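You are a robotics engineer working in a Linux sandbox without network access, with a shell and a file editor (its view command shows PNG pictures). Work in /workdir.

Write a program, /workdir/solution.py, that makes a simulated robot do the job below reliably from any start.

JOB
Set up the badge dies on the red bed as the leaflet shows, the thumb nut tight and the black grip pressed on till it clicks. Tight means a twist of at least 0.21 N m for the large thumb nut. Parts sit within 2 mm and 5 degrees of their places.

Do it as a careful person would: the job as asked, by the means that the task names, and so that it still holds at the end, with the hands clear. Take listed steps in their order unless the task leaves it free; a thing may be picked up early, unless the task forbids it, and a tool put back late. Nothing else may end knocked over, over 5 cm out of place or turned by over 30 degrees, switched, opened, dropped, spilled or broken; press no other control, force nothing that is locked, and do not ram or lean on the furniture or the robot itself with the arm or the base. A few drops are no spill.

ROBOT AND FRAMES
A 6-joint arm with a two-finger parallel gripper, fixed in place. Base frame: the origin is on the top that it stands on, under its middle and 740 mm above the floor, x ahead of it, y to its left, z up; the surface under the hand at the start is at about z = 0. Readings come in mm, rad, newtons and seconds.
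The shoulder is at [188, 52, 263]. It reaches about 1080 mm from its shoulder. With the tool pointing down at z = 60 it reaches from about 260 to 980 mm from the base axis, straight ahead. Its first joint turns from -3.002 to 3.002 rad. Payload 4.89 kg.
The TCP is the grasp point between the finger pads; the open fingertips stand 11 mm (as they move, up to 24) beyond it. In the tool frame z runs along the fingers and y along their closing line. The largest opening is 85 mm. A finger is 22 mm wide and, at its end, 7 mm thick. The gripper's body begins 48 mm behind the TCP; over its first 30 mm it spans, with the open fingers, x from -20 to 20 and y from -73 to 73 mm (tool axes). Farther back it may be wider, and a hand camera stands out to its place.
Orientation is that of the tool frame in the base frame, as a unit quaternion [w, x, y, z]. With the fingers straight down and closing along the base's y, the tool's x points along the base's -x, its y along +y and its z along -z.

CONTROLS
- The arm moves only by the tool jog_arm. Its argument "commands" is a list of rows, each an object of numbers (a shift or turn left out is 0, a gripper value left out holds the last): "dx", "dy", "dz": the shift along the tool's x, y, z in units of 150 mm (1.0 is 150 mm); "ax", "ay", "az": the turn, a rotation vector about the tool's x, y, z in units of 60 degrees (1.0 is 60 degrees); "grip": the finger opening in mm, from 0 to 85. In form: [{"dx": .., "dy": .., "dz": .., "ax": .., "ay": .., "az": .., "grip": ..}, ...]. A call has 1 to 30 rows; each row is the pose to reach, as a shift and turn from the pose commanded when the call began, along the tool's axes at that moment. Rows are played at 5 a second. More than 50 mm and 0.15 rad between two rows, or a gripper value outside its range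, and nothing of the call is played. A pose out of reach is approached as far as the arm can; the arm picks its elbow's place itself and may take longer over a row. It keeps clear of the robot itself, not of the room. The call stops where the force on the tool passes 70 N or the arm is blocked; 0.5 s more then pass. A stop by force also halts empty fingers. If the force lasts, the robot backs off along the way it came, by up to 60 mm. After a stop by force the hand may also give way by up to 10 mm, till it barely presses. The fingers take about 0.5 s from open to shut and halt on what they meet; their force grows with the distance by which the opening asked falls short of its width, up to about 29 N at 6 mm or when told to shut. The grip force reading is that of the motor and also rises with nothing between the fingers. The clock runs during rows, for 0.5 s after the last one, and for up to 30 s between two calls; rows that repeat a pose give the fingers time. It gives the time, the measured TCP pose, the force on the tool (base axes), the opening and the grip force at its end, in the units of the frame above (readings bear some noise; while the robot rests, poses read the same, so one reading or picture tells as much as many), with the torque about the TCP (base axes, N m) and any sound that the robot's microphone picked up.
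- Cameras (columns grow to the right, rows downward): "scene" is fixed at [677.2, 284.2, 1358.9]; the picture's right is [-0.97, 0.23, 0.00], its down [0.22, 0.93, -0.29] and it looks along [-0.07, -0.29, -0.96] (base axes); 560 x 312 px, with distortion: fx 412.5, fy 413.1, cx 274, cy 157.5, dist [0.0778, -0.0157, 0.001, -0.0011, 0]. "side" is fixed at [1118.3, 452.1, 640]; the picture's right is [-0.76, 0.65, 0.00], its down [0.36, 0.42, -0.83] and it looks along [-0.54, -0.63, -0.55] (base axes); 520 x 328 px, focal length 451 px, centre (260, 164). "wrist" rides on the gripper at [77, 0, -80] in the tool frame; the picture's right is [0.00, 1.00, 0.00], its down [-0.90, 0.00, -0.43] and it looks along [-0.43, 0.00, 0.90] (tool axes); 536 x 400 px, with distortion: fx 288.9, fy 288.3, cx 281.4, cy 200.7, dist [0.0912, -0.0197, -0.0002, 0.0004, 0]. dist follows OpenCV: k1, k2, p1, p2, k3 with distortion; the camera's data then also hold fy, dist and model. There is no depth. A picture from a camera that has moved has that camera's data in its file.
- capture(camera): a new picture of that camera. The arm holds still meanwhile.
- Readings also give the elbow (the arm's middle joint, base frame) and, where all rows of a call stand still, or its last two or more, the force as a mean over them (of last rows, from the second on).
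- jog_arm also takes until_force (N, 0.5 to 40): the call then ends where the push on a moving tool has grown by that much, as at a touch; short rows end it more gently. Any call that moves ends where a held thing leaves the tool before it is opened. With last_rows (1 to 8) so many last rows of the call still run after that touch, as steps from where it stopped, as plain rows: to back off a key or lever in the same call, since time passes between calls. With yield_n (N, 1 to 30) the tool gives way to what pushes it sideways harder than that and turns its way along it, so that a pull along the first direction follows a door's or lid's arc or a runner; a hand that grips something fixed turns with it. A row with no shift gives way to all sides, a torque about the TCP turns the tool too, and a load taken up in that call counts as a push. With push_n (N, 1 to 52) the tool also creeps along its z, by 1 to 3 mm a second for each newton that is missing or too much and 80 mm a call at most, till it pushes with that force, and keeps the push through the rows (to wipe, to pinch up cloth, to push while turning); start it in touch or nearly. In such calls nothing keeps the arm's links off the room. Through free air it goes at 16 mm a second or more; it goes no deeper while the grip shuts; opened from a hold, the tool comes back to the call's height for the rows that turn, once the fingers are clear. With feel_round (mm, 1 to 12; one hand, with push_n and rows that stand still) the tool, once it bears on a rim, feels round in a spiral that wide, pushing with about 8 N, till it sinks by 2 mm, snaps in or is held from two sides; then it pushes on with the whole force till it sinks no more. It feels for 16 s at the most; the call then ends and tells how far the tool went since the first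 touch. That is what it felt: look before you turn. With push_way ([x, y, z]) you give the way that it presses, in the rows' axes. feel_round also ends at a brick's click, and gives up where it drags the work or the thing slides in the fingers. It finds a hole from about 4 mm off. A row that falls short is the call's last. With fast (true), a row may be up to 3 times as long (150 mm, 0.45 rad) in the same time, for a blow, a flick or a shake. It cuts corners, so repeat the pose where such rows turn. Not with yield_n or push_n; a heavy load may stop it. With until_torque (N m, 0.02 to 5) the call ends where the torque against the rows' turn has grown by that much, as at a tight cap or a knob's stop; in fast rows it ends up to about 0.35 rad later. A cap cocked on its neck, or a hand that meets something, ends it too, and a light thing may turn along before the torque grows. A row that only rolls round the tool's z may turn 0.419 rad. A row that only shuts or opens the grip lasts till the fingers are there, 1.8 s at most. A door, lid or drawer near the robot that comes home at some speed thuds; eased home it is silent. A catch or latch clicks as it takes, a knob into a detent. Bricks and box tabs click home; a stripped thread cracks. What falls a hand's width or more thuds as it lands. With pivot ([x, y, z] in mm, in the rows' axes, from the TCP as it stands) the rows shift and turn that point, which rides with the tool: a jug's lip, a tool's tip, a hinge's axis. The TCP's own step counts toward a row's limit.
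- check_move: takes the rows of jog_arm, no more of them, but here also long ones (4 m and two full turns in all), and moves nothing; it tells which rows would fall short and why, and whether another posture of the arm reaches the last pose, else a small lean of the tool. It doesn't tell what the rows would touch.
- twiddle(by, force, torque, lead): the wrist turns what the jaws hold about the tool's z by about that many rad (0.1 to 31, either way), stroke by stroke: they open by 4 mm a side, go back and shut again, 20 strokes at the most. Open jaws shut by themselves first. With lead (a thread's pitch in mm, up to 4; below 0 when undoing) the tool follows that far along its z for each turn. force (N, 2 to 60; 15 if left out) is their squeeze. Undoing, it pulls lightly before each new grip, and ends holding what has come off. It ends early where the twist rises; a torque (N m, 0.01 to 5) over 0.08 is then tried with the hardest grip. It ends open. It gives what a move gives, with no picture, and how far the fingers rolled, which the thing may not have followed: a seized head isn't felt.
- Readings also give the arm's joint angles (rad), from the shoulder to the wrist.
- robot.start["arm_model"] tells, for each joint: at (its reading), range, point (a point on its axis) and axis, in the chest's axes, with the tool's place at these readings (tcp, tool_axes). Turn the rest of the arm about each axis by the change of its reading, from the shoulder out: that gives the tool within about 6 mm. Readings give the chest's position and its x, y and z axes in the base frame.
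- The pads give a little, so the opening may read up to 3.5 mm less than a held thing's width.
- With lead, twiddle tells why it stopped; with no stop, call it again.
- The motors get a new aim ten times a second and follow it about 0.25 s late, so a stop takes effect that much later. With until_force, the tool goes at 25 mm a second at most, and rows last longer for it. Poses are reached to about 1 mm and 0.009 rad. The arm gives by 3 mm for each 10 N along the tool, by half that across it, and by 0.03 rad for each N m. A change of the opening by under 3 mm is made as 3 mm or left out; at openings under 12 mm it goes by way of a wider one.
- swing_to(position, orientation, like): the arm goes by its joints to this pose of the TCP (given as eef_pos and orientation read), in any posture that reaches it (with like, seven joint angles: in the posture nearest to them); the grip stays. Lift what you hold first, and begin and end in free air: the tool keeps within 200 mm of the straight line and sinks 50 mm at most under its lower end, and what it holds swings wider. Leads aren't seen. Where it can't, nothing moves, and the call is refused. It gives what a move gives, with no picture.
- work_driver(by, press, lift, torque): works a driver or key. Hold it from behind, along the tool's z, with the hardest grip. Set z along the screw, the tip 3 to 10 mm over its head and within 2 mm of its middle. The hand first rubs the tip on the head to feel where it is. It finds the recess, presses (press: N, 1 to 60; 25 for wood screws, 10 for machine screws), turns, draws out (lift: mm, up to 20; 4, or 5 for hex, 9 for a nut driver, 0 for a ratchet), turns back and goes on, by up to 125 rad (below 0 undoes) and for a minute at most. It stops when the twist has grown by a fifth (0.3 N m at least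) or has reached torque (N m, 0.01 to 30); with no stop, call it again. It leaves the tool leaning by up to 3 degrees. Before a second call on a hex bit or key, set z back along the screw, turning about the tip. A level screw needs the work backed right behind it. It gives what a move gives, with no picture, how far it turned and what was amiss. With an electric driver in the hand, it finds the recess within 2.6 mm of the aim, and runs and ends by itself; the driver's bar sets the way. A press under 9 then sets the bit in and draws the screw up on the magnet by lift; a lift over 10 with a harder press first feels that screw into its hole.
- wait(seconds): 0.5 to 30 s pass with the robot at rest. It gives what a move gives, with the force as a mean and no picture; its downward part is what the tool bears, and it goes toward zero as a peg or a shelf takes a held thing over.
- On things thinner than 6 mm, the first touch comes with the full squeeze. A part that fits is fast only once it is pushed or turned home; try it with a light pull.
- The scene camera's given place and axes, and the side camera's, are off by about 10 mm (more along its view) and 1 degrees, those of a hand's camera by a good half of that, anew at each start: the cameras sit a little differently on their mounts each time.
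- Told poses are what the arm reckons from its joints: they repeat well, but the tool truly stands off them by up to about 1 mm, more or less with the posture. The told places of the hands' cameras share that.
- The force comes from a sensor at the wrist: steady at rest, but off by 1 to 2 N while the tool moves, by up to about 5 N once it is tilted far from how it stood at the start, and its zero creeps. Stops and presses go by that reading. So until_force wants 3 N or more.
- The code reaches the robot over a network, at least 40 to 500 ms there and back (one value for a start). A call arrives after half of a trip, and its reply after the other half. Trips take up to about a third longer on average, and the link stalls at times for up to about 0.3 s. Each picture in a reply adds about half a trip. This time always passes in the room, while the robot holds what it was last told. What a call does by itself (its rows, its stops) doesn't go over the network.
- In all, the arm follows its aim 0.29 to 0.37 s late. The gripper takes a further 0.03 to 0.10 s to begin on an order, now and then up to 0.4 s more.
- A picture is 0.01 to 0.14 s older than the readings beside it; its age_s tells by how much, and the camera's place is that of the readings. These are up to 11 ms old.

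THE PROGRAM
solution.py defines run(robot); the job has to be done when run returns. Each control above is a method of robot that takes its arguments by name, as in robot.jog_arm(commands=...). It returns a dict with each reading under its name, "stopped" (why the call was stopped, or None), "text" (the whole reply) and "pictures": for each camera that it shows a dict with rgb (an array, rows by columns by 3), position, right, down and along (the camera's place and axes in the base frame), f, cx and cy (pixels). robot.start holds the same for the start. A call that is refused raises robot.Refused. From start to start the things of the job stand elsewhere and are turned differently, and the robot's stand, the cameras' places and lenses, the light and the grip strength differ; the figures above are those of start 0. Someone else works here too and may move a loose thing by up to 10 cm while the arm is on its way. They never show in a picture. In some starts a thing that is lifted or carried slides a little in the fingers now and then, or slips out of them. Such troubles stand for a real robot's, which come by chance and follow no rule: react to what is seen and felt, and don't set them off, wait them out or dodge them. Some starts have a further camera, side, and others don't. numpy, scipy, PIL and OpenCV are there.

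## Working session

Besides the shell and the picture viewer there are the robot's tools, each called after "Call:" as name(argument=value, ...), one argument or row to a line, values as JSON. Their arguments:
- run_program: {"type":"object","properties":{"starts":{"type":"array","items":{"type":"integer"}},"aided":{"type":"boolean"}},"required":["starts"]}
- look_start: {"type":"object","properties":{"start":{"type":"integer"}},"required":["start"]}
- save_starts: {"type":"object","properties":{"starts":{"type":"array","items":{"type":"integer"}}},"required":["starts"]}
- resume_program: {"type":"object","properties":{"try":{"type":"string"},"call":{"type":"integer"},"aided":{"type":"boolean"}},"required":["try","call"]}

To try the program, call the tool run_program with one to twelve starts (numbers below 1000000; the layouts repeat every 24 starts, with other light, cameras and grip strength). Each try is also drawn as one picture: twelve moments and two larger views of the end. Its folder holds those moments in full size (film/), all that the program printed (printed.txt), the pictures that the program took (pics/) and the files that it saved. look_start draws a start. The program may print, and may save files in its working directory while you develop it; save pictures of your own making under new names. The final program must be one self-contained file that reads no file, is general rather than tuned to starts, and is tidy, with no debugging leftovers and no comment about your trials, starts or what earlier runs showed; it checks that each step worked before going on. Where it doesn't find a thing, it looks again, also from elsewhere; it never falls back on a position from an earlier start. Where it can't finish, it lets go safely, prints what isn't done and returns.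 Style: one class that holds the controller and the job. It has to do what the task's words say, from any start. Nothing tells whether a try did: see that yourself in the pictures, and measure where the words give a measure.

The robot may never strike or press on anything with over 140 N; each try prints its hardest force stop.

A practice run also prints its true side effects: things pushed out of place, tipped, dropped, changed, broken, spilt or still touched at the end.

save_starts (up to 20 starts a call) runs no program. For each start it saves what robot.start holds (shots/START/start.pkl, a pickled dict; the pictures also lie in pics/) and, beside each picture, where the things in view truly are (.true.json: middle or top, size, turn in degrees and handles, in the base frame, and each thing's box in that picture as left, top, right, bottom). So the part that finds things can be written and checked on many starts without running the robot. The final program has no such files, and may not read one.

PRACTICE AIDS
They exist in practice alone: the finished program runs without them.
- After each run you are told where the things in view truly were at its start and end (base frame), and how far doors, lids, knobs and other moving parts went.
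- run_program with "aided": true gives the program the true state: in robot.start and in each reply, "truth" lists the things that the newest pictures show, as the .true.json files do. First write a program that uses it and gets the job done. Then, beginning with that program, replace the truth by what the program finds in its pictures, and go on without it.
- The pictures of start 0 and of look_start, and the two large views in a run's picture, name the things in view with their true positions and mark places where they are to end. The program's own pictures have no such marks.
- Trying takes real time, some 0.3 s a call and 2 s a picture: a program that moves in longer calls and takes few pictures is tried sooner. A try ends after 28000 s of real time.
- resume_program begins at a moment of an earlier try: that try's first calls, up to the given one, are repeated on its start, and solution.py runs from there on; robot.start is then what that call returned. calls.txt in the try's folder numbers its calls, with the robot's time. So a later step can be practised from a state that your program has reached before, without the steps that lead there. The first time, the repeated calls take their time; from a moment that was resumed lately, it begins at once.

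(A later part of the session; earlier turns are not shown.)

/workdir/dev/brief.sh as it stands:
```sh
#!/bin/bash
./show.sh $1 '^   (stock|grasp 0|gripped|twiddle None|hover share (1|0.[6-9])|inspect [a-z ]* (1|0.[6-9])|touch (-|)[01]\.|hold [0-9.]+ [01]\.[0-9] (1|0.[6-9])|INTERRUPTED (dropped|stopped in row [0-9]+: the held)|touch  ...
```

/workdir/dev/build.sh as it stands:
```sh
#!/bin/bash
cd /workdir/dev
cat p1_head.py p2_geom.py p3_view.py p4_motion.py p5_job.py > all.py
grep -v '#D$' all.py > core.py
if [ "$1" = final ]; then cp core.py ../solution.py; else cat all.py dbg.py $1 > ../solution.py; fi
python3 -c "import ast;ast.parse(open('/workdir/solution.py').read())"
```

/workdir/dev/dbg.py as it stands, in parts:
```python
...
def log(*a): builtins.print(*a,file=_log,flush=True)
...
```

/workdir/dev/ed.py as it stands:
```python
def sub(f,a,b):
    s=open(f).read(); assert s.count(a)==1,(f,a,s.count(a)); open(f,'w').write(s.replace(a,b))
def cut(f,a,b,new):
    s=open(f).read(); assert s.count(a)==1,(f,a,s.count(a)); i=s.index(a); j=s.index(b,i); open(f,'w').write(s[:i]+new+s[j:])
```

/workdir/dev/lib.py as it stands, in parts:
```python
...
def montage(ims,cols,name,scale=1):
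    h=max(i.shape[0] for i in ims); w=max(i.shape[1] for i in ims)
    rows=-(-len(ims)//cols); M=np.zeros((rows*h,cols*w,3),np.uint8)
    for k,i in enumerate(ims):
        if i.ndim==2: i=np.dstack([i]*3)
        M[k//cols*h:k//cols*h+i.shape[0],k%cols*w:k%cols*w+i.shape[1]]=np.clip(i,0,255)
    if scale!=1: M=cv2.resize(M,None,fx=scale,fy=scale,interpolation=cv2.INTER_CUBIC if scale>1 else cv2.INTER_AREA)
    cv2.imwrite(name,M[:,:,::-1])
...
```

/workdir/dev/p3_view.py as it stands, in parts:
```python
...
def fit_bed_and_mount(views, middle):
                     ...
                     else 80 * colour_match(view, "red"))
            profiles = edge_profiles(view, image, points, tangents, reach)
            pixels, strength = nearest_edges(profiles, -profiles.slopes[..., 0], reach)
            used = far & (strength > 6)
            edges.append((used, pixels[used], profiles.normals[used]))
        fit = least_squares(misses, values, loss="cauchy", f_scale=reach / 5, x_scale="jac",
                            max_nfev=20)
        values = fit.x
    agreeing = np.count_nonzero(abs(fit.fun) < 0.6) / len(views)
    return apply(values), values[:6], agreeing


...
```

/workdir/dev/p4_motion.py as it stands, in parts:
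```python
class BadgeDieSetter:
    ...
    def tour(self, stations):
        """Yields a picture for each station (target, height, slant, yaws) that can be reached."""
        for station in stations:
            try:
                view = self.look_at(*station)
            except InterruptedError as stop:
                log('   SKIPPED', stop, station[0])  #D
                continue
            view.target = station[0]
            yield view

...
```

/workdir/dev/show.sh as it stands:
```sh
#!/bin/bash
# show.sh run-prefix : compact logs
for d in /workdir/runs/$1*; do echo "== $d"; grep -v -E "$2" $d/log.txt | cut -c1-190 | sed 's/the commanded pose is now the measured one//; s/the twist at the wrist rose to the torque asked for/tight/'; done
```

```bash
        shape = [spots + along * self.bed.axes[:, 0] for along in line]
        clear = np.min([distance_across(obstacle, points) for points in shape
                        for obstacle in self.obstacles(part)], axis=0) - part.radius
        paper = np.min([distance_to_leaflet(self.leaflet, points) for points in shape], axis=0)
        reach = np.linalg.norm((spots - self.shoulder)[:, :2], axis=1)
        cost = (np.linalg.norm(spots - level(self.target(part).place), axis=1)
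                + np.linalg.norm(spots - level(self.pose.place), axis=1)
                + 20 * np.maximum(0, 50 - clear) + 10 * np.maximum(0, 110 - paper)
                + 10 * np.maximum(0, abs(reach - 600) - 200) + 2000 * np.maximum(0, 0.8 - bare))
        for _ in range(12):
            spot = spots[cost.argmin()]
            yield spot
            cost[np.linalg.norm(spots - spot, axis=1) < 40] = np.inf

    def set_down(self):
        """Stands the held part on a free spot, from which it can be taken straight down."""
        part, options = self.held.part, []
        obstacles = self.obstacles(part)
        for spot in self.free_spots(part):
            again, _, _ = self.plan_grasp(part, frame(spot, self.bed.axes), self.work_yaw, [0])
            for yaw in self.work_yaw + np.radians(np.arange(0, 360, 180 if part is PLATE else 30)):
                pose = self.pose_for(spot, yaw)
                cost = (again + self.pose_cost(pose, self.gap + 14, obstacles)
                        + 0.3 * abs(pose.yaw - self.pose.yaw))
                options.append((cost, pose, frame(spot, turned(yaw))))
            if min(map(FIRST, options)) < 2:
                break
        _, pose, stand = min(options, key=FIRST)
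        self.travel(shifted(pose, UP * CARRY_HEIGHT))
        self.move(shifted(pose, -UP * 12), step=4, until_force=6)
        log('   set down', round(_, 1), stand.place.round(), round(pose.tilt, 2), round(self.tool.place[2] - pose.place[2], 1))  #D
        if self.held.seen is None:
            self.fallen[part.name] = stand
        else:
            self.loose[part.name] = stand
        self.let_go(CARRY_HEIGHT + 20)

    # Parts that have fallen

    def sides_to_take(self, part, pose):
        """Yaws to take a leaning part with, as (yaw, the tilt that would right it, a cost)."""
        lean = lean_of(pose)
        if part is PLATE:
            return [(heading(pose) + turn, 0.0, 0.0) for turn in (0, np.pi)]
        if 0.2 < lean < 2.85:
            azimuth = np.arctan2(pose.axes[1, 2], pose.axes[0, 2])
            return [(azimuth + turn + skew, lean if turn else -lean, 8 * abs(skew))
                    for turn in (0, np.pi) for skew in (0, -0.2, 0.2, -0.4, 0.4)]
        return [(yaw, 0.0 if lean < 1 else 3.0, 0.0) for yaw in self.all_yaws(self.work_yaw)]

    def plan_rescue(self, part, pose):
        """The best grasp of a leaning part, across its lean: (cost, pose, opening, part's pose)."""
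        obstacles, middle, options = self.obstacles(part), middle_of(part, pose), []
        tip, tilts = fingertip(2 * part.radius), np.linspace(*TILT_LIMITS, 14)
        for yaw, needed, extra in self.sides_to_take(part, pose):
            axes = pose.axes if part is PLATE else turned(yaw) @ rotation([0, -needed, 0])
            held = reoriented(part, pose, axes)
            for tilt, (depth, spare) in itertools.product(tilts, RESCUE_BITES):
                lift = max(0, 2 - middle[2] + depth * np.cos(tilt) + 11 * abs(np.sin(tilt)))
                fingers = tool_pose(middle, yaw, tilt).axes[:, 2]
                grasp = self.facing(middle - (tip - depth) * fingers + UP * lift, yaw, tilt)
                opening = 2 * part.radius + spare
                lean_left = abs(tilt + needed - np.clip(tilt + needed, *TILT_LIMITS))
                avoidable = max(0, lean_left - 0.15) - max(0, abs(needed) - 1.65)
                cost = (extra + abs(tilt) + 20 * avoidable + (9 - depth + lift) / 2
                        + (14 - spare) / 6 + self.pose_cost(grasp, opening, obstacles))
                options.append((cost, grasp, opening, held))
        return min(options, key=FIRST)

    def rescue(self, part):
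        """Finds a fallen part, and turns it toward upright on a free spot if it doesn't stand."""
        self.set_grip(WIDE_OPEN)
        pose = self.find_fallen(part)
        self.fallen[part.name] = frame(level(middle_of(part, pose)), turned(heading(pose)))
        log('   found', middle_of(part, pose).round(1), round(np.degrees(lean_of(pose))), truth(part))  #D
        if lean_of(pose) < (0.05 if part is PLATE else 0.2) and abs(pose.place[2]) < 4:
            self.loose[part.name] = self.fallen.pop(part.name)
            return
        if part is PLATE and lean_of(pose) > 1.2:
            raise RuntimeError("the plate has fallen over")
        cost, grasp, opening, held = self.plan_rescue(part, pose)
        log('   rescue', round(cost, 1), round(grasp.tilt, 2), opening, grasp.place.round())  #D
        if cost >= AWKWARD and self.make_room(part, pose):
            return
        if cost >= UNSAFE:
            raise RuntimeError(f"the {part.name} fell where the fingers cannot take it")
        top = max(body_of(part, pose)[:, 2].max(), CARRY_HEIGHT) + 8
        rise = top + self.depth_under(grasp, opening) - grasp.place[2]
        self.travel(shifted(grasp, UP * rise), grip=opening)
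        if not self.close_on(grasp, yielding=True):
            return
        log('   rescue grip', self.gap, (self.tool.place - grasp.place).round(1))  #D
        self.held = Record(part=part, seat=relative(grasp, held), seen=None)
        if self.gap < EMPTY or self.move(shifted(self.pose, UP * 25), step=5, until_force=20):
            log('   empty or stuck', self.gap, self.reply['contact_force'])  #D
            self.let_go(top)
        else:
            self.set_down()

    # Fitting

    def target(self, part):
        """Where a part's foot is to sit."""
        if part in (PLATE, COLLAR, NUT):
            place = to_world(self.bed, [part.station - NUT.station, 0, 0])
        else:
            place = to_world(self.fitted[PLATE.name], [part.station, 0, 0])
        axes = self.bed.axes if part is PLATE else turned(self.work_yaw)
        return frame(level(place, part.seat), axes)

    def carry_near(self, part):
        """Carries the held part low over the table to beside its station."""
        target = self.target(part)
        home = self.pose_for(level(target.place, CARRY_HEIGHT), heading(target))
        start, end = to_local(self.bed, [self.pose.place, home.place])
        side = np.copysign(part.radius + 60, start[1])
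        corner = to_world(self.bed, [np.clip(start[0], -160, 185), side, 0])
        self.travel(tool_pose(to_world(self.bed, [end[0], side, end[2]]), home.yaw, home.tilt),
                    liked=[corner] if abs(start[1]) < abs(side) else [])

    def check_hold(self):
        """Whether the held part still sits in the fingers as it did when it was taken."""
        before = absolute(self.tool, self.held.seen)
        pose, share = refind(self.look(), self.held.part, before, 14)
        log('   hold', self.gap, round(apart(pose.place, before.place), 1), round(share, 2), truth(self.held.part), true_offset(self.held.part, absolute(self.tool, self.held.seat)))  #D
        return share > 0.35 and apart(pose.place, before.place) < 2

    def above_seat(self, part):
        """How far the held part's foot is over its seat."""
        return to_world(self.tool, self.held.seat.place)[2] - part.seat

    def lower(self, part):
        """Lowers the held part onto its place; tells whether it got there."""
        self.carry_near(part)
        if not self.check_hold():
            return False
        target = self.target(part)
        home = self.pose_for(target.place, heading(target))
        over = shifted(home, UP * (part.entry + 7 - part.seat))
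        self.move(level_with(between(self.pose, over, 0.25), over), step=16)
        self.move(over, step=16)
        self.settle(over)
        self.clicked = False
        self.move(shifted(home, -UP * 5), step=4, until_force=8)
        log('   touch', round(self.above_seat(part), 1), self.reply['contact_force'], (self.tool.place - home.place).round(1))  #D
        if part is NUT:
            return abs(self.above_seat(part) - (part.entry - part.seat)) < 4
        if self.above_seat(part) > 2.5:
            self.push(10, feel_round=4)
        return abs(self.above_seat(part)) <= 2.5

    def twiddle(self, direction, torque):
        """Turns the nut down the stud (1) or up it (-1); returns why that stopped, if it did."""
        self.note(self.robot.twiddle(by=31 * direction, force=15, torque=torque,
                                     lead=NUT_PITCH * direction))
        self.adopt_measured_pose()
        log('   twiddle', self.reply['stopped'], self.gap, self.tool.place)  #D
        return self.reply["stopped"]

    def tighten(self):
        """Runs the nut down the stud; tells whether the twist rose to the torque."""
        for _ in range(4):
            stop = self.twiddle(1, NUT_TORQUE)
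            if stop:
                return "twist" in stop
        return False

    def take_off_nut(self, grasp):
        """Undoes a nut that hasn't gone down right, and puts it aside."""
        self.travel(shifted(grasp, UP * HOVER), grip=NUT.width + 15)
        if self.close_on(grasp):
            for _ in range(3):
                self.twiddle(-1, 2 * NUT_TORQUE)
                if self.gap < NUT.width + 2.5:
                    foot = frame(self.tool.place - UP * NUT.hang)
                    self.held = Record(part=NUT, seat=relative(self.tool, foot), seen=None)
                    self.set_down()
                    return
        raise RuntimeError("the thumb nut is stuck on the stud, but not tight")

    def press_home(self):
        """Presses the grip till it clicks: as it is held, then harder with the shut fingers."""
        for force in (20, 32):
            if not self.clicked:
                self.push(force)
        self.let_go(ASSEMBLY_TOP + 8)
        if not self.clicked:
            self.set_grip(0)
            top = self.target(GRIP).place + UP * (GRIP.height + fingertip(0))
            self.settle(level_with(tool_pose(top, self.pose.yaw), self.pose))
            self.move(tool_pose(top - 4 * UP, self.pose.yaw), step=3, until_force=8)
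            for force in (42, 52):
                if not self.clicked:
                    self.push(force)
            self.move(shifted(self.pose, UP * 15))
        return self.clicked

    def inspect(self, part):
        """Measures a part on the bed, from several places if need be; its pose if it is home."""
        target, freedom = self.target(part), SLIDE_AND_RISE if part is GRIP else ANY_WAY
        close = self.facing(level(target.place, ASSEMBLY_TOP + 26), self.work_yaw)
        self.travel(close, grip=WIDE_OPEN)
        views = [self.look()]
        for attempt in range(3):
            views.append(self.look_from_above(part, target.place, self.work_yaw, attempt))
            pose, share = fit_part(views, part, target, freedom)
            log('   inspect', part.name, round(share, 2), to_local(target, pose.place).round(2), np.degrees(lean_of(pose)).round(1), truth(part))  #D
            if (share > 0.42 and apart(pose.place, target.place) < 2
                    and abs(pose.place[2] - part.seat) < 2.5 and lean_of(pose) < 0.07):
                return frame(level(pose.place, part.seat), turned(heading(pose)))
        return None

    def put_in_place(self, part):
        """Fits the held part; tells whether it is home and fast."""
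        if abs(self.pose.tilt) > 0.05 or not self.lower(part):
            self.set_down()
            return False
        fast = True
        if part is NUT:
            fast = self.tighten()
        elif part is GRIP:
            fast = self.press_home()
        grasp = self.pose
        if self.held:
            self.let_go(ASSEMBLY_TOP + 15)
        pose = self.inspect(part)
        if fast and pose is not None:
            self.fitted[part.name] = pose
            return True
        if part is NUT and (fast or pose is not None):
            self.take_off_nut(grasp)
        elif part is GRIP and fast:
            raise RuntimeError("the black grip has clicked, but isn't seen in its place")
        else:
            self.fallen[part.name] = self.target(part)
        return False

    # The job

    def recover(self):
        """Gets the hand clear after a move was cut short, and notes a part that has slipped out."""
        if self.held and self.gap < EMPTY:
            self.fallen[self.held.part.name] = frame(level(self.tool.place))
            self.held = None
        self.move(shifted(self.pose, UP * 30))
        if self.held:
            self.set_down()

    def fit(self, part):
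        """Does one step of the leaflet, starting it over where it went wrong."""
        log(part.name)  #D
        troubled, self.moved_aside, self.blocked = False, set(), []
        for _ in range(ATTEMPTS):
            try:
                if troubled:
                    troubled = False
                    self.recover()
                if part.name in self.fallen:
                    self.rescue(part)
                elif self.pick_up(part) and self.put_in_place(part):
                    return
            except InterruptedError:
                log('   INTERRUPTED', __import__('sys').exc_info()[1])  #D
                troubled = True
        raise RuntimeError(f"the {part.name} could not be fitted")

    def give_up(self, reason):
        """Tells what is left undone, stands a held part down and takes the hand clear."""
        left = [part.name for part in PARTS if part.name not in self.fitted]
        print(f"Stopped: {reason}. Not done: {', '.join(left) or 'drawing the hand back'}.")
        with suppress(InterruptedError, self.robot.Refused):
            self.recover()
        with suppress(InterruptedError, self.robot.Refused):
            if self.held:
                height = self.held_body(self.pose)[:, 2].min()
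                self.move(shifted(self.pose, -UP * height), step=4, until_force=6)
        with suppress(InterruptedError, self.robot.Refused):
            self.let_go(ASSEMBLY_TOP + 15)

    def run(self):
        try:
            self.get_bearings()
            for part in PARTS:
                self.fit(part)
                if part is NUT:
                    # Tightening turns the plate within the play of its holes.
                    self.fitted[PLATE.name] = self.inspect(PLATE) or self.fitted[PLATE.name]
            self.travel(shifted(self.pose, UP * 40))
            log('DONE')  #D
        except (RuntimeError, InterruptedError, self.robot.Refused) as reason:
            log('FAILED', reason)  #D
            self.give_up(reason)


def run(robot):
    BadgeDieSetter(robot).run()
E
cat > e.py <<'E'
from ed import *
import re
sub('p1_head.py','import itertools\n','import itertools\nfrom contextlib import suppress\n')
sub('p1_head.py','AWKWARD, UNSAFE','RESCUE_BITES = ((9, 14), (6, 14), (6, 8), (3, 8))  # depth past the middle, spare opening\nAWKWARD, UNSAFE')
sub('p1_head.py','BACK_LEAN_LIMIT = 100.0\n','BACK_LEAN_LIMIT = 100.0\nEMPTY, WIDE_OPEN = 6.0, 85.0  # openings of the fingers\n')
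s=open('p4_motion.py').read(); print(re.findall(r'.*\b85\b.*',s)); open('p4_motion.py','w').write(re.sub(r'\b85\b','WIDE_OPEN',s))
cut('p3_view.py','def plate_candidates(views','def without_overlaps','''def plate_candidates(view, grid, allowed):
    """The likeliest place of the plate in a view, as (score, part, pose)."""
    grid = grid[::2, ::2] + UP * PLATE_TOP
    grey, seen = seen_from_above([view], "grey", grid)
    score, pose = plate_patch(grey + 0.35 * (1 - seen), grid, allowed[::2, ::2])
    if score < 0.45:
        return []
    pose, _ = fit_part([view], PLATE, on_table(pose), SLIDE, (10, 5, 3))
    shifts = np.arange(-40, 40, 0.5)[:, None] * pose.axes[:, 0]
    _, pose = max((best_shift(view, PLATE, frame(pose.place, pose.axes @ turned(turn)), shifts)
                   for turn in (0, np.pi)), key=FIRST)
    pose, share = fit_part([view], PLATE, pose, SLIDE)
    return [(1.0 + score * share, PLATE, pose)] if share > 0.45 else []


''')
sub('p4_motion.py','''        self.travel(shifted(self.pose, UP * max(0, SURVEY_HEIGHT - self.pose.place[2])), grip=WIDE_OPEN)
''','''        rise = max(0, SURVEY_HEIGHT - self.pose.place[2])
        self.travel(shifted(self.pose, UP * rise), grip=WIDE_OPEN)
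''')
E
python3 e.py; ./build.sh final; awk 'length>100 {print NR": "$0}' core.py; cat > lint.py <<'E'
import ast,re,builtins
s=open('core.py').read(); t=ast.parse(s)
names=[n.id for n in ast.walk(t) if isinstance(n,ast.Name) and isinstance(n.ctx,ast.Load)]+[n.attr for n in ast.walk(t) if isinstance(n,ast.Attribute)]
defs=[n.name for n in ast.walk(t) if isinstance(n,(ast.FunctionDef,ast.ClassDef))]+[x.id for n in t.body if isinstance(n,ast.Assign) for x in ast.walk(n.targets[0]) if isinstance(x,ast.Name)]
print('unused',[d for d in defs if d not in names])
glob=set(defs)|set(dir(builtins))|{'np','cv2','itertools','suppress','itemgetter','Record','least_squares','Rotation'}
for f in [n for n in t.body if isinstance(n,ast.FunctionDef)]+[m for n in t.body if isinstance(n,ast.ClassDef) for m in n.body if isinstance(m,ast.FunctionDef)]:
    st={n.id for n in ast.walk(f) if isinstance(n,ast.Name) and not isinstance(n.ctx,ast.Load)}|{a.arg for n in ast.walk(f) if isinstance(n,ast.arguments) for a in n.args+([n.kwarg] if n.kwarg else [])}|{n.name for n in ast.walk(f) if isinstance(n,ast.ExceptHandler) and n.name}
    ld={n.id for n in ast.walk(f) if isinstance(n,ast.Name) and isinstance(n.ctx,ast.Load)}
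    if ld-st-glob: print(f.name,'undefined',ld-st-glob)
    if st-ld-{'_','self'}: print(f.name,'unused',st-ld-{'_','self'})
print('kw unused',{k.arg for n in ast.walk(t) if isinstance(n,ast.Call) and getattr(n.func,'id','') in('Record','dict') for k in n.keywords if k.arg and k.arg not in names})
E
python3 lint.py; wc -l core.py
```

```text
['scene', 'wrist', 'side']
['                room = self.room(pose, 85)', '        self.travel(shifted(self.pose, UP * max(0, SURVEY_HEIGHT - self.pose.place[2])), grip=85)']
unused ['__init__']
tour unused {'stop'}
kw unused set()
1742 core.py
```

```bash
cd /workdir/dev; cat > e.py <<'E'
from ed import *
sub('p4_motion.py','''            except InterruptedError as stop:
                log('   SKIPPED', stop, station[0])  #D''','''            except InterruptedError:
                log('   SKIPPED', __import__('sys').exc_info()[1], station[0])  #D''')
sub('p3_view.py','/ len(views)','/ max(len(views), 3)')
sub('p5_job.py','# Tightening turns the plate','# Tightening can turn the plate')
E
python3 e.py; ./build.sh final; python3 lint.py; python3 -c "
import sys; sys.path.insert(0,'/workdir'); import solution"; grep -n -E "log\(|truth|#D|print" ../solution.py; cp ../solution.py good_033.py
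```

```text
unused ['__init__']
kw unused set()
282:def footprint(part, pose):
310:    logs = np.log(cv2.GaussianBlur(rgb, (0, 0), 0.6) + 8)
686:        free = all(distance_across(footprint(other, place), pose.place) > 0.6 * part.radius
979:                blocks.append(footprint(part, pose))
1381:        gaps = [(distance_across(footprint(other, place), body).min(), other)
1718:        print(f"Stopped: {reason}. Not done: {', '.join(left) or 'drawing the hand back'}.")
```

Call:
run_program(
  starts=[1000,1001,1002,1003,1004,1005,1006,1007,1008,1009,1010,1011],
)

```text
start 1000: the program ran to its end; ended at 467 s after 203 calls; force stops 0; side effects: none; picture: runs/033_start1000/film.png
truly, at the start (base frame, mm): die plate middle [540.0, -295.0, 12.0], turned -21.0 degrees; nylon collar middle [687.0, -265.0, 6.0], turned 27.0 degrees; flat die middle [216.0, -405.0, 13.0], turned 42.0 degrees; blue die ring middle [771.0, -234.0, 8.0], turned 113.0 degrees; cupped die middle [762.0, -75.0, 13.0], turned -42.0 degrees; green die ring middle [491.0, -52.0, 8.0], turned 176.0 degrees; large thumb nut middle [819.0, -144.0, 8.0], turned 39.0 degrees; plate grip middle [340.0, -209.0, 13.0], turned 167.0 degrees; leaflet middle [583.0, -495.0, 133.0], turned -171.0 degrees
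truly, at the end (base frame, mm): die plate middle [539.0, -185.0, 28.0], turned -175.0 degrees; nylon collar middle [553.0, -184.0, 33.0], turned 27.0 degrees; flat die middle [617.0, -179.0, 41.0], turned 42.0 degrees; blue die ring middle [617.0, -179.0, 42.0], turned 112.0 degrees; cupped die middle [489.0, -190.0, 41.0], turned -42.0 degrees; green die ring middle [489.0, -190.0, 42.0], turned 176.0 degrees; large thumb nut middle [553.0, -184.0, 46.0], turned -3.0 degrees; plate grip middle [445.0, -193.0, 41.0], turned 168.0 degrees; leaflet middle [583.0, -495.0, 133.0], turned -171.0 degrees

start 1001: the program ran to its end; ended at 494 s after 206 calls; force stops 0; side effects: none; picture: runs/033_start1001/film.png
truly, at the start (base frame, mm): die plate middle [585.0, -341.0, 12.0], turned -146.0 degrees; nylon collar middle [770.0, -467.0, 6.0], turned 166.0 degrees; flat die middle [231.0, -269.0, 13.0], turned 23.0 degrees; blue die ring middle [864.0, -224.0, 8.0], turned -83.0 degrees; cupped die middle [901.0, -347.0, 13.0], turned 117.0 degrees; green die ring middle [263.0, -363.0, 8.0], turned 105.0 degrees; large thumb nut middle [683.0, -117.0, 8.0], turned -103.0 degrees; plate grip middle [325.0, -229.0, 13.0], turned 156.0 degrees
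truly, at the end (base frame, mm): die plate middle [510.0, -244.0, 28.0], turned 179.0 degrees; nylon collar middle [523.0, -244.0, 33.0], turned -178.0 degrees; flat die middle [588.0, -245.0, 41.0], turned 9.0 degrees; blue die ring middle [588.0, -245.0, 42.0], turned -82.0 degrees; cupped die middle [460.0, -243.0, 41.0], turned 117.0 degrees; green die ring middle [460.0, -244.0, 42.0], turned 105.0 degrees; large thumb nut middle [524.0, -243.0, 46.0], turned -144.0 degrees; plate grip middle [416.0, -243.0, 41.0], turned 156.0 degrees; leaflet middle [504.0, -544.0, 133.0], turned 179.0 degrees

start 1002: the program ran to its end; ended at 494 s after 204 calls; force stops 0; side effects: none; picture: runs/033_start1002/film.png
truly, at the start (base frame, mm): die plate middle [405.0, -337.0, 12.0], turned 180.0 degrees; nylon collar middle [939.0, -238.0, 6.0], turned -8.0 degrees; flat die middle [440.0, -54.0, 13.0], turned 166.0 degrees; blue die ring middle [716.0, -272.0, 8.0], turned 124.0 degrees; cupped die middle [592.0, -25.0, 13.0], turned -16.0 degrees; green die ring middle [580.0, -274.0, 8.0], turned -138.0 degrees; large thumb nut middle [832.0, -281.0, 8.0], turned -142.0 degrees; plate grip middle [254.0, -198.0, 13.0], turned 169.0 degrees; leaflet middle [583.0, -481.0, 133.0], turned -172.0 degrees
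truly, at the end (base frame, mm): die plate middle [577.0, -165.0, 28.0], turned -174.0 degrees; nylon collar middle [590.0, -164.0, 34.0], turned -8.0 degrees; flat die middle [654.0, -157.0, 41.0], turned 166.0 degrees; blue die ring middle [654.0, -157.0, 42.0], turned 124.0 degrees; cupped die middle [527.0, -171.0, 41.0], turned -16.0 degrees; green die ring middle [527.0, -171.0, 42.0], turned -138.0 degrees; large thumb nut middle [590.0, -163.0, 47.0], turned -175.0 degrees; plate grip middle [483.0, -175.0, 41.0], turned -176.0 degrees; leaflet middle [583.0, -481.0, 133.0], turned -172.0 degrees

start 1003: the program ran to its end; ended at 484 s after 200 calls; force stops 0; side effects: none; picture: runs/033_start1003/film.png
truly, at the start (base frame, mm): die plate middle [649.0, -365.0, 12.0], turned 173.0 degrees; nylon collar middle [821.0, -309.0, 6.0], turned -107.0 degrees; flat die middle [259.0, -398.0, 13.0], turned 4.0 degrees; blue die ring middle [933.0, -390.0, 8.0], turned 5.0 degrees; cupped die middle [834.0, -143.0, 13.0], turned 117.0 degrees; green die ring middle [302.0, -330.0, 8.0], turned -15.0 degrees; large thumb nut middle [692.0, -293.0, 8.0], turned 39.0 degrees; plate grip middle [443.0, -334.0, 13.0], turned 11.0 degrees; leaflet middle [551.0, -506.0, 133.0], turned 176.0 degrees
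truly, at the end (base frame, mm): die plate middle [527.0, -245.0, 28.0], turned 177.0 degrees; nylon collar middle [542.0, -246.0, 34.0], turned -108.0 degrees; flat die middle [605.0, -250.0, 41.0], turned 4.0 degrees; blue die ring middle [605.0, -250.0, 42.0], turned 19.0 degrees; cupped die middle [477.0, -243.0, 41.0], turned 116.0 degrees; green die ring middle [477.0, -243.0, 42.0], turned -18.0 degrees; large thumb nut middle [542.0, -246.0, 47.0], turned 1.0 degrees; plate grip middle [433.0, -240.0, 41.0], turned 10.0 degrees; leaflet middle [551.0, -506.0, 133.0], turned 176.0 degrees

start 1004: the program ran to its end; ended at 494 s after 211 calls; force stops 0; side effects: none; picture: runs/033_start1004/film.png
truly, at the start (base frame, mm): die plate middle [597.0, -50.0, 12.0], turned 43.0 degrees; nylon collar middle [535.0, -336.0, 6.0], turned -173.0 degrees; flat die middle [599.0, -333.0, 13.0], turned 110.0 degrees; blue die ring middle [971.0, -262.0, 8.0], turned -152.0 degrees; cupped die middle [878.0, -347.0, 13.0], turned 35.0 degrees; green die ring middle [445.0, -100.0, 8.0], turned 92.0 degrees; large thumb nut middle [806.0, -165.0, 8.0], turned -160.0 degrees; plate grip middle [294.0, -291.0, 13.0], turned -82.0 degrees
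truly, at the end (base frame, mm): die plate middle [560.0, -223.0, 28.0], turned -178.0 degrees; nylon collar middle [573.0, -223.0, 34.0], turned -173.0 degrees; flat die middle [637.0, -220.0, 41.0], turned 106.0 degrees; blue die ring middle [637.0, -220.0, 42.0], turned -123.0 degrees; cupped die middle [509.0, -225.0, 41.0], turned 35.0 degrees; green die ring middle [509.0, -225.0, 42.0], turned 92.0 degrees; large thumb nut middle [574.0, -223.0, 47.0], turned 158.0 degrees; plate grip middle [466.0, -226.0, 41.0], turned -81.0 degrees; leaflet middle [530.0, -517.0, 133.0], turned 173.0 degrees

start 1005: the program ran to its end; ended at 506 s after 208 calls; force stops 0; side effects: none; picture: runs/033_start1005/film.png
truly, at the start (base frame, mm): die plate middle [572.0, -76.0, 12.0], turned 11.0 degrees; nylon collar middle [974.0, -151.0, 6.0], turned -167.0 degrees; flat die middle [363.0, -282.0, 13.0], turned 168.0 degrees; blue die ring middle [589.0, -287.0, 8.0], turned -124.0 degrees; cupped die middle [750.0, -262.0, 13.0], turned 13.0 degrees; green die ring middle [272.0, -265.0, 8.0], turned -158.0 degrees; large thumb nut middle [771.0, -64.0, 8.0], turned 23.0 degrees; plate grip middle [446.0, -305.0, 13.0], turned -28.0 degrees
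truly, at the end (base frame, mm): die plate middle [520.0, -179.0, 28.0], turned -176.0 degrees; nylon collar middle [534.0, -177.0, 33.0], turned -167.0 degrees; flat die middle [597.0, -173.0, 41.0], turned 168.0 degrees; blue die ring middle [597.0, -173.0, 42.0], turned -124.0 degrees; cupped die middle [470.0, -182.0, 41.0], turned 13.0 degrees; green die ring middle [470.0, -182.0, 42.0], turned -173.0 degrees; large thumb nut middle [534.0, -178.0, 46.0], turned -19.0 degrees; plate grip middle [426.0, -186.0, 41.0], turned -28.0 degrees; leaflet middle [563.0, -499.0, 133.0], turned -172.0 degrees

start 1006: the program ran to its end; ended at 192 s after 82 calls; force stops 0; side effects: none; picture: runs/033_start1006/film.png
truly, at the start (base frame, mm): die plate middle [601.0, -43.0, 12.0], turned 8.0 degrees; nylon collar middle [796.0, -282.0, 6.0], turned -57.0 degrees; flat die middle [301.0, -275.0, 13.0], turned 140.0 degrees; blue die ring middle [611.0, -145.0, 8.0], turned -114.0 degrees; cupped die middle [561.0, -346.0, 13.0], turned 128.0 degrees; green die ring middle [376.0, -365.0, 8.0], turned -60.0 degrees; large thumb nut middle [799.0, -210.0, 8.0], turned 155.0 degrees; plate grip middle [380.0, -77.0, 13.0], turned 106.0 degrees; leaflet middle [630.0, -549.0, 133.0], turned -177.0 degrees; bead tube middle [-11.0, -483.0, 37.0], turned 163.0 degrees
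truly, at the end (base frame, mm): die plate middle [512.0, 22.0, 23.0], turned 180.0 degrees; nylon collar middle [796.0, -282.0, 6.0], turned -57.0 degrees; flat die middle [301.0, -275.0, 13.0], turned 140.0 degrees; blue die ring middle [611.0, -145.0, 8.0], turned -114.0 degrees; cupped die middle [561.0, -346.0, 13.0], turned 128.0 degrees; green die ring middle [376.0, -365.0, 8.0], turned -60.0 degrees; large thumb nut middle [799.0, -210.0, 8.0], turned 155.0 degrees; plate grip middle [380.0, -77.0, 13.0], turned 106.0 degrees
Stopped: the plate has fallen over. Not done: plate, nylon collar, thumb nut, flat die, cupped die, blue ring, green ring, black grip.

start 1007: the program ran to its end; ended at 448 s after 205 calls; force stops 3, the hardest at 91 N; side effects: none; picture: runs/033_start1007/film.png
truly, at the start (base frame, mm): die plate middle [673.0, -249.0, 12.0], turned -145.0 degrees; nylon collar middle [808.0, -188.0, 6.0], turned 3.0 degrees; flat die middle [173.0, -290.0, 13.0], turned -148.0 degrees; blue die ring middle [708.0, 41.0, 8.0], turned -72.0 degrees; cupped die middle [942.0, -107.0, 13.0], turned 99.0 degrees; green die ring middle [455.0, -310.0, 8.0], turned 85.0 degrees; large thumb nut middle [865.0, -299.0, 8.0], turned 171.0 degrees; plate grip middle [333.0, -289.0, 13.0], turned -58.0 degrees; leaflet middle [599.0, -492.0, 133.0], turned -175.0 degrees; bead tube middle [36.0, -484.0, 37.0], turned 170.0 degrees
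truly, at the end (base frame, mm): die plate middle [555.0, -181.0, 28.0], turned -173.0 degrees; nylon collar middle [569.0, -180.0, 33.0], turned 3.0 degrees; flat die middle [632.0, -173.0, 41.0], turned -149.0 degrees; blue die ring middle [632.0, -173.0, 42.0], turned -71.0 degrees; cupped die middle [505.0, -187.0, 41.0], turned 99.0 degrees; green die ring middle [505.0, -187.0, 42.0], turned 83.0 degrees; large thumb nut middle [569.0, -180.0, 46.0], turned 130.0 degrees; plate grip middle [461.0, -192.0, 41.0], turned -58.0 degrees; leaflet middle [599.0, -492.0, 133.0], turned -175.0 degrees

start 1008: the program ran to its end; ended at 691 s after 301 calls; force stops 0; side effects: none; picture: runs/033_start1008/film.png
truly, at the start (base frame, mm): die plate middle [503.0, -287.0, 12.0], turned 19.0 degrees; nylon collar middle [701.0, -259.0, 6.0], turned 95.0 degrees; flat die middle [337.0, -214.0, 13.0], turned 134.0 degrees; blue die ring middle [745.0, -93.0, 8.0], turned -92.0 degrees; cupped die middle [832.0, -364.0, 13.0], turned -19.0 degrees; green die ring middle [571.0, -66.0, 8.0], turned 117.0 degrees; large thumb nut middle [836.0, -31.0, 8.0], turned -16.0 degrees; plate grip middle [431.0, -69.0, 13.0], turned 178.0 degrees
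truly, at the end (base frame, mm): die plate middle [566.0, -159.0, 28.0], turned 179.0 degrees; nylon collar middle [581.0, -159.0, 34.0], turned 95.0 degrees; flat die middle [644.0, -161.0, 41.0], turned -166.0 degrees; blue die ring middle [644.0, -161.0, 42.0], turned -92.0 degrees; cupped die middle [517.0, -158.0, 41.0], turned -19.0 degrees; green die ring middle [516.0, -158.0, 42.0], turned 71.0 degrees; large thumb nut middle [581.0, -159.0, 47.0], turned -57.0 degrees; plate grip middle [473.0, -157.0, 41.0], turned 178.0 degrees; leaflet middle [547.0, -479.0, 133.0], turned -177.0 degrees

start 1009: the program ran to its end; ended at 472 s after 195 calls; force stops 0; side effects: none; picture: runs/033_start1009/film.png
truly, at the start (base frame, mm): die plate middle [519.0, -380.0, 12.0], turned -15.0 degrees; nylon collar middle [806.0, -172.0, 6.0], turned 33.0 degrees; flat die middle [246.0, -287.0, 13.0], turned 112.0 degrees; blue die ring middle [714.0, -388.0, 8.0], turned 83.0 degrees; cupped die middle [914.0, -231.0, 13.0], turned 115.0 degrees; green die ring middle [324.0, -287.0, 8.0], turned -6.0 degrees; large thumb nut middle [803.0, -92.0, 8.0], turned 171.0 degrees; plate grip middle [250.0, -352.0, 13.0], turned 37.0 degrees
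truly, at the end (base frame, mm): die plate middle [538.0, -261.0, 28.0], turned 177.0 degrees; nylon collar middle [552.0, -262.0, 34.0], turned 33.0 degrees; flat die middle [616.0, -265.0, 41.0], turned 112.0 degrees; blue die ring middle [616.0, -266.0, 42.0], turned 83.0 degrees; cupped die middle [488.0, -259.0, 41.0], turned 115.0 degrees; green die ring middle [489.0, -260.0, 42.0], turned -6.0 degrees; large thumb nut middle [552.0, -262.0, 47.0], turned 131.0 degrees; plate grip middle [444.0, -256.0, 41.0], turned 37.0 degrees; leaflet middle [427.0, -567.0, 133.0], turned 176.0 degrees

start 1010: the program ran to its end; ended at 525 s after 222 calls; force stops 0; side effects: none; picture: runs/033_start1010/film.png
truly, at the start (base frame, mm): die plate middle [456.0, -323.0, 12.0], turned 164.0 degrees; nylon collar middle [880.0, -224.0, 6.0], turned -169.0 degrees; flat die middle [234.0, -240.0, 13.0], turned 118.0 degrees; blue die ring middle [706.0, -286.0, 8.0], turned -104.0 degrees; cupped die middle [704.0, -160.0, 13.0], turned 30.0 degrees; green die ring middle [268.0, -338.0, 8.0], turned 75.0 degrees; large thumb nut middle [773.0, -364.0, 8.0], turned -72.0 degrees; plate grip middle [342.0, -126.0, 13.0], turned 164.0 degrees; leaflet middle [470.0, -511.0, 133.0], turned -180.0 degrees
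truly, at the end (base frame, mm): die plate middle [548.0, -193.0, 28.0], turned 176.0 degrees; nylon collar middle [562.0, -194.0, 34.0], turned 176.0 degrees; flat die middle [625.0, -199.0, 41.0], turned 148.0 degrees; blue die ring middle [625.0, -199.0, 42.0], turned -108.0 degrees; cupped die middle [498.0, -190.0, 41.0], turned 14.0 degrees; green die ring middle [498.0, -191.0, 42.0], turned 75.0 degrees; large thumb nut middle [562.0, -195.0, 47.0], turned -121.0 degrees; plate grip middle [454.0, -187.0, 41.0], turned 165.0 degrees; leaflet middle [470.0, -511.0, 133.0], turned -180.0 degrees

start 1011: the program ran to its end; ended at 507 s after 209 calls; force stops 0; side effects: none; picture: runs/033_start1011/film.png
truly, at the start (base frame, mm): die plate middle [396.0, -382.0, 12.0], turned -9.0 degrees; nylon collar middle [826.0, -368.0, 6.0], turned -46.0 degrees; flat die middle [493.0, -135.0, 13.0], turned 20.0 degrees; blue die ring middle [607.0, -367.0, 8.0], turned 32.0 degrees; cupped die middle [762.0, -174.0, 13.0], turned -47.0 degrees; green die ring middle [358.0, -171.0, 8.0], turned 59.0 degrees; large thumb nut middle [773.0, -295.0, 8.0], turned 137.0 degrees; plate grip middle [322.0, -310.0, 13.0], turned 124.0 degrees; leaflet middle [558.0, -566.0, 133.0], turned 179.0 degrees
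truly, at the end (base frame, mm): die plate middle [532.0, -258.0, 28.0], turned 175.0 degrees; nylon collar middle [546.0, -260.0, 34.0], turned -47.0 degrees; flat die middle [610.0, -265.0, 41.0], turned 20.0 degrees; blue die ring middle [610.0, -265.0, 42.0], turned 32.0 degrees; cupped die middle [483.0, -254.0, 41.0], turned -48.0 degrees; green die ring middle [482.0, -254.0, 42.0], turned 59.0 degrees; large thumb nut middle [546.0, -259.0, 47.0], turned 93.0 degrees; plate grip middle [439.0, -250.0, 41.0], turned 123.0 degrees; leaflet middle [558.0, -566.0, 133.0], turned 179.0 degrees
```

View /workdir/runs/033_start1006/film.png

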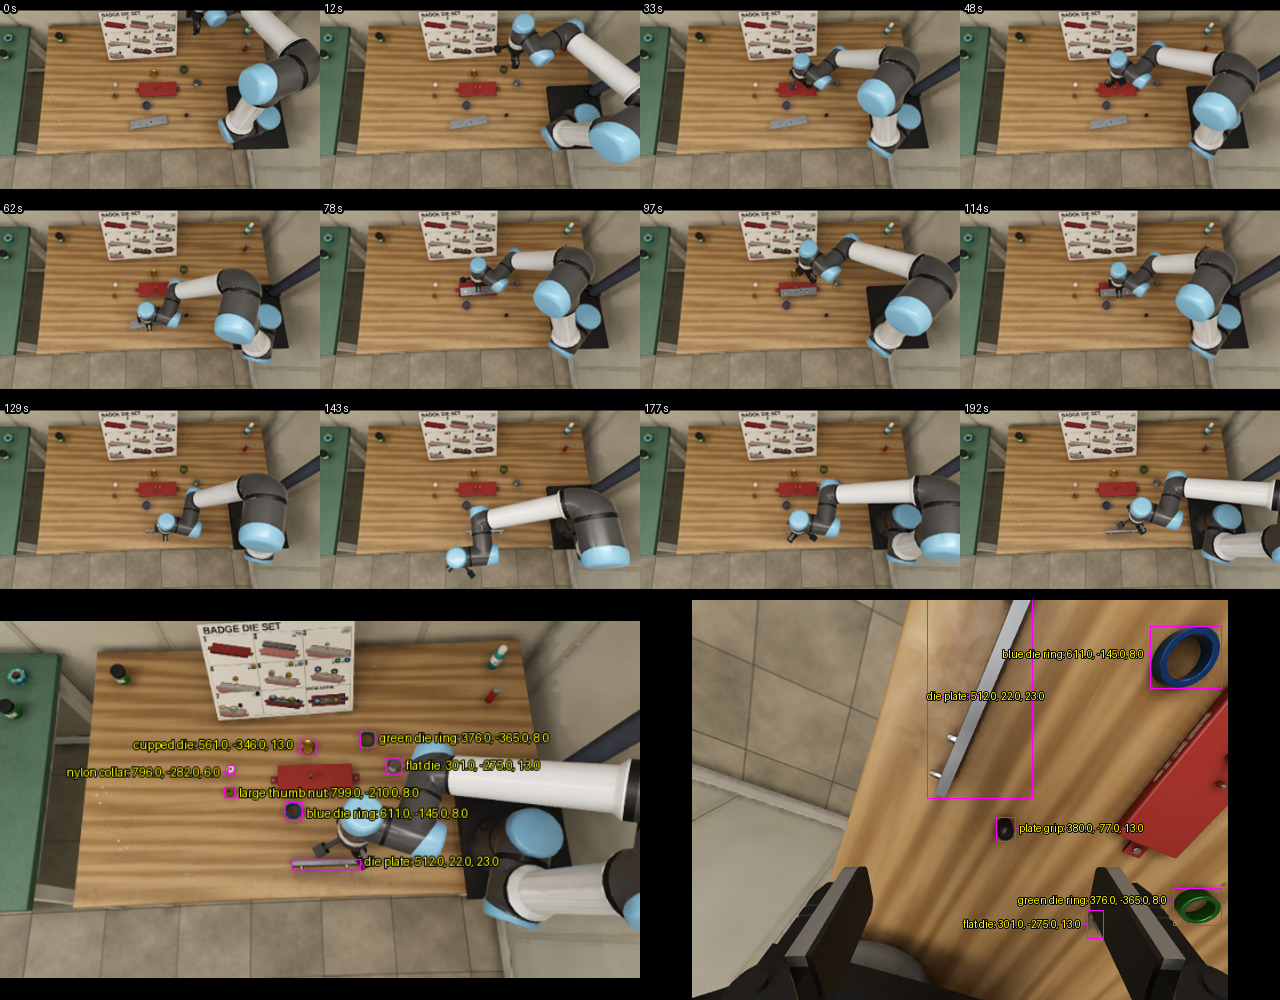

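```bash
cd /workdir/dev; tr '\n' ';' < ../runs/033_start1006/calls.txt | cut -c1-2500; echo; ls ../runs/033_start1006/pics | tr '\n' ' ' | cut -c1-600; ./build.sh
```

```text
1 1.9 s jog_arm;2 6.1 s jog_arm;3 6.3 s capture;4 11.8 s jog_arm;5 14.6 s jog_arm;6 14.9 s capture;7 20.2 s jog_arm;8 23.1 s jog_arm;9 23.3 s capture;10 27.1 s jog_arm;11 27.3 s capture;12 32.8 s jog_arm;13 33.0 s capture;14 36.8 s jog_arm;15 37.0 s capture;16 40.8 s jog_arm;17 41.0 s capture;18 44.8 s jog_arm;19 45.0 s capture;20 48.4 s jog_arm;21 48.6 s capture;22 56.4 s jog_arm;23 56.7 s capture;24 60.0 s jog_arm;25 60.3 s capture;26 61.6 s jog_arm;27 64.0 s jog_arm;28 66.0 s jog_arm;29 66.2 s capture;30 71.6 s jog_arm;31 74.2 s jog_arm;32 74.4 s capture;33 76.0 s jog_arm;34 78.3 s jog_arm;35 79.5 s jog_arm;36 81.1 s jog_arm;37 86.4 s jog_arm;38 87.8 s jog_arm;39 88.0 s capture;40 92.0 s jog_arm;41 92.3 s capture;42 97.5 s jog_arm;43 97.7 s capture;44 102.1 s jog_arm;45 102.3 s capture;46 105.3 s jog_arm;47 105.5 s capture;48 113.8 s jog_arm;49 115.0 s jog_arm;50 117.4 s jog_arm;51 120.6 s jog_arm;52 121.7 s jog_arm;53 124.0 s jog_arm;54 128.9 s jog_arm;55 131.6 s jog_arm;56 132.8 s jog_arm;57 134.7 s jog_arm;58 136.1 s jog_arm;59 138.8 s jog_arm;60 139.1 s capture;61 143.1 s jog_arm;62 143.4 s capture;63 148.6 s jog_arm;64 148.9 s capture;65 153.3 s jog_arm;66 153.5 s capture;67 156.5 s jog_arm;68 156.7 s capture;69 160.3 s jog_arm;70 160.6 s capture;71 166.3 s jog_arm;72 166.5 s capture;73 171.7 s jog_arm;74 171.9 s capture;75 177.3 s jog_arm;76 181.0 s jog_arm;77 181.2 s capture;78 184.1 s jog_arm;79 184.4 s capture;80 189.8 s jog_arm;81 190.8 s jog_arm;82 192.0 s jog_arm;

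000_scene.json 000_scene.png 000_side.json 000_side.png 000_wrist.json 000_wrist.png 004_wrist.json 004_wrist.png 008_wrist.json 008_wrist.png 012_wrist.json 012_wrist.png 015_wrist.json 015_wrist.png 018_wrist.json 018_wrist.png 020_wrist.json 020_wrist.png 023_wrist.json 023_wrist.png 025_wrist.json 025_wrist.png 028_wrist.json 028_wrist.png 031_wrist.json 031_wrist.png 033_wrist.json 033_wrist.png 038_wrist.json 038_wrist.png 042_wrist.json 042_wrist.png 051_wrist.json 051_wrist.png 054_wrist.json 054_wrist.png 057_wrist.json 057_wrist.png 059_wrist.json 059_wrist.png 062_wrist.json 062_wri
```

Call:
run_program(
  starts=[1006,1007],
  aided=true,
)

```text
start 1006: the program ran to its end; ended at 763 s after 325 calls; force stops 0; side effects: none; picture: runs/034_start1006/film.png
truly, at the start (base frame, mm): die plate middle [601.0, -43.0, 12.0], turned 8.0 degrees; nylon collar middle [796.0, -282.0, 6.0], turned -57.0 degrees; flat die middle [301.0, -275.0, 13.0], turned 140.0 degrees; blue die ring middle [611.0, -145.0, 8.0], turned -114.0 degrees; cupped die middle [561.0, -346.0, 13.0], turned 128.0 degrees; green die ring middle [376.0, -365.0, 8.0], turned -60.0 degrees; large thumb nut middle [799.0, -210.0, 8.0], turned 155.0 degrees; plate grip middle [380.0, -77.0, 13.0], turned 106.0 degrees; leaflet middle [630.0, -549.0, 133.0], turned -177.0 degrees; bead tube middle [-11.0, -483.0, 37.0], turned 163.0 degrees
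truly, at the end (base frame, mm): die plate middle [541.0, -243.0, 28.0], turned -180.0 degrees; nylon collar middle [554.0, -244.0, 34.0], turned -60.0 degrees; flat die middle [619.0, -243.0, 41.0], turned 70.0 degrees; blue die ring middle [618.0, -243.0, 42.0], turned -114.0 degrees; cupped die middle [491.0, -243.0, 41.0], turned 128.0 degrees; green die ring middle [490.0, -243.0, 42.0], turned -60.0 degrees; large thumb nut middle [554.0, -243.0, 47.0], turned 35.0 degrees; plate grip middle [447.0, -243.0, 41.0], turned 106.0 degrees; leaflet middle [630.0, -549.0, 133.0], turned -177.0 degrees

start 1007: the program ran to its end; ended at 441 s after 199 calls; force stops 0; side effects: none; picture: runs/034_start1007/film.png
truly, at the start (base frame, mm): die plate middle [673.0, -249.0, 12.0], turned -145.0 degrees; nylon collar middle [808.0, -188.0, 6.0], turned 3.0 degrees; flat die middle [173.0, -290.0, 13.0], turned -148.0 degrees; blue die ring middle [708.0, 41.0, 8.0], turned -72.0 degrees; cupped die middle [942.0, -107.0, 13.0], turned 99.0 degrees; green die ring middle [455.0, -310.0, 8.0], turned 85.0 degrees; large thumb nut middle [865.0, -299.0, 8.0], turned 171.0 degrees; plate grip middle [333.0, -289.0, 13.0], turned -58.0 degrees; leaflet middle [599.0, -492.0, 133.0], turned -175.0 degrees; bead tube middle [36.0, -484.0, 37.0], turned 170.0 degrees
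truly, at the end (base frame, mm): die plate middle [555.0, -181.0, 28.0], turned -173.0 degrees; nylon collar middle [569.0, -180.0, 33.0], turned 3.0 degrees; flat die middle [633.0, -172.0, 41.0], turned -178.0 degrees; blue die ring middle [633.0, -172.0, 42.0], turned -70.0 degrees; cupped die middle [506.0, -187.0, 41.0], turned 100.0 degrees; green die ring middle [506.0, -187.0, 42.0], turned 84.0 degrees; large thumb nut middle [569.0, -180.0, 46.0], turned 129.0 degrees; plate grip middle [462.0, -192.0, 41.0], turned -58.0 degrees; leaflet middle [599.0, -492.0, 133.0], turned -175.0 degrees
```

```bash
cd /workdir/dev; ./brief.sh 034 '|fallen spot'; python3 - <<'E'
from lib import *
fs=sorted(glob.glob('/workdir/runs/033_start1006/pics/*wrist.png')); print([f[-13:-10] for f in fs])
montage([cv2.imread(f)[:,:,::-1] for f in fs[12:21]],3,'a.png',0.85)
E
```

```text
== /workdir/runs/034_start1006
   hover share 0.0 0.48 [ 796.  -280.5    1.3] T[727, -252, 6] y-60 t0
   [78] jog_arm [] stopped in row 6: the held thing left the tool [771.3, -195.8, 62.8] 0.0
   fallen fit [ 803.3 -250.8    8.5] 173 T[799, -209, 8] y155 t0
   ways [(180, 0.83), (1, 0.74)]
   found [ 803.6 -250.3    8.2] 180 T[799, -209, 8] y155 t0
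   rescue 2.5 -1.0 44.0 [ 810. -240.   24.]
   rescue grip 30.0 [-0.3  0.1 -0.4]
   [99] jog_arm [] stopped in row 15: the held thing left the tool [752.9, -250.0, 64.8] 0.0
   fallen fit [ 760.9 -274.     8. ] 7 T[760, -274, 8] y-161 t0
   ways [(1, 0.92), (178, 0.52)]
   found [ 760.7 -273.4    8.3] 1 T[760, -274, 8] y-161 t0
   [120] jog_arm [] stopped in row 9: the held thing left the tool [694.1, -317.4, 62.9] 0.0
   fallen fit [ 718.6 -351.4    8. ] 175 T[718, -351, 8] y156 t180
   ways [(180, 0.85), (3, 0.76)]
   found [ 718.8 -351.     8. ] 180 T[718, -351, 8] y156 t180
   rescue 2.5 -1.0 44.0 [ 729. -345.   24.]
   rescue grip 29.5 [0.  0.2 0.1]
   set down 0.0 [ 708. -333.    0.] 0.62 -0.2
   fallen fit [ 714.6 -328.9   15.5] 90 T[714, -329, 15] y120 t90
   ways [(89, 0.85), (91, 0.63)]
   found [ 714.8 -328.7   16. ] 89 T[714, -329, 15] y120 t90
   rescue 0.5 0.5 44.0 [ 721. -325.   29.]
   rescue grip 28.8 [ 0.6 -0.1 -0.2]
   set down 0.0 [ 723. -318.    0.] -1.0 6.5
   fallen fit [ 723.6 -317.9    8. ] 9 T[723, -318, 8] y75 t0
   ways [(1, 0.96), (178, 0.57)]
   found [ 723.4 -317.7    8.1] 1 T[723, -318, 8] y75 t0
   [210] jog_arm [] stopped in row 5: the held thing left the tool [326.1, -292.8, 67.2] 0.0
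   fallen fit [ 306.1 -254.8   15. ] 4 T[305, -256, 13] y70 t0
   ways [(0, 0.96), (149, 0.38)]
   found [ 305.6 -255.8   13.7] 0 T[305, -256, 13] y70 t0
DONE
calls 325 pictures 102 cpu 36 time 762.9
== /workdir/runs/034_start1007
   grasp 9.4 tilt 0 opening 54.1
   grasp 1.1 tilt 0 opening 49.6
DONE
calls 199 pictures 59 cpu 12 time 441.2
['000', '004', '008', '012', '015', '018', '020', '023', '025', '028', '031', '033', '038', '042', '051', '054', '057', '059', '062', '079', '081', '084', '087', '089', '091', '094', '096', '100', '102']
```

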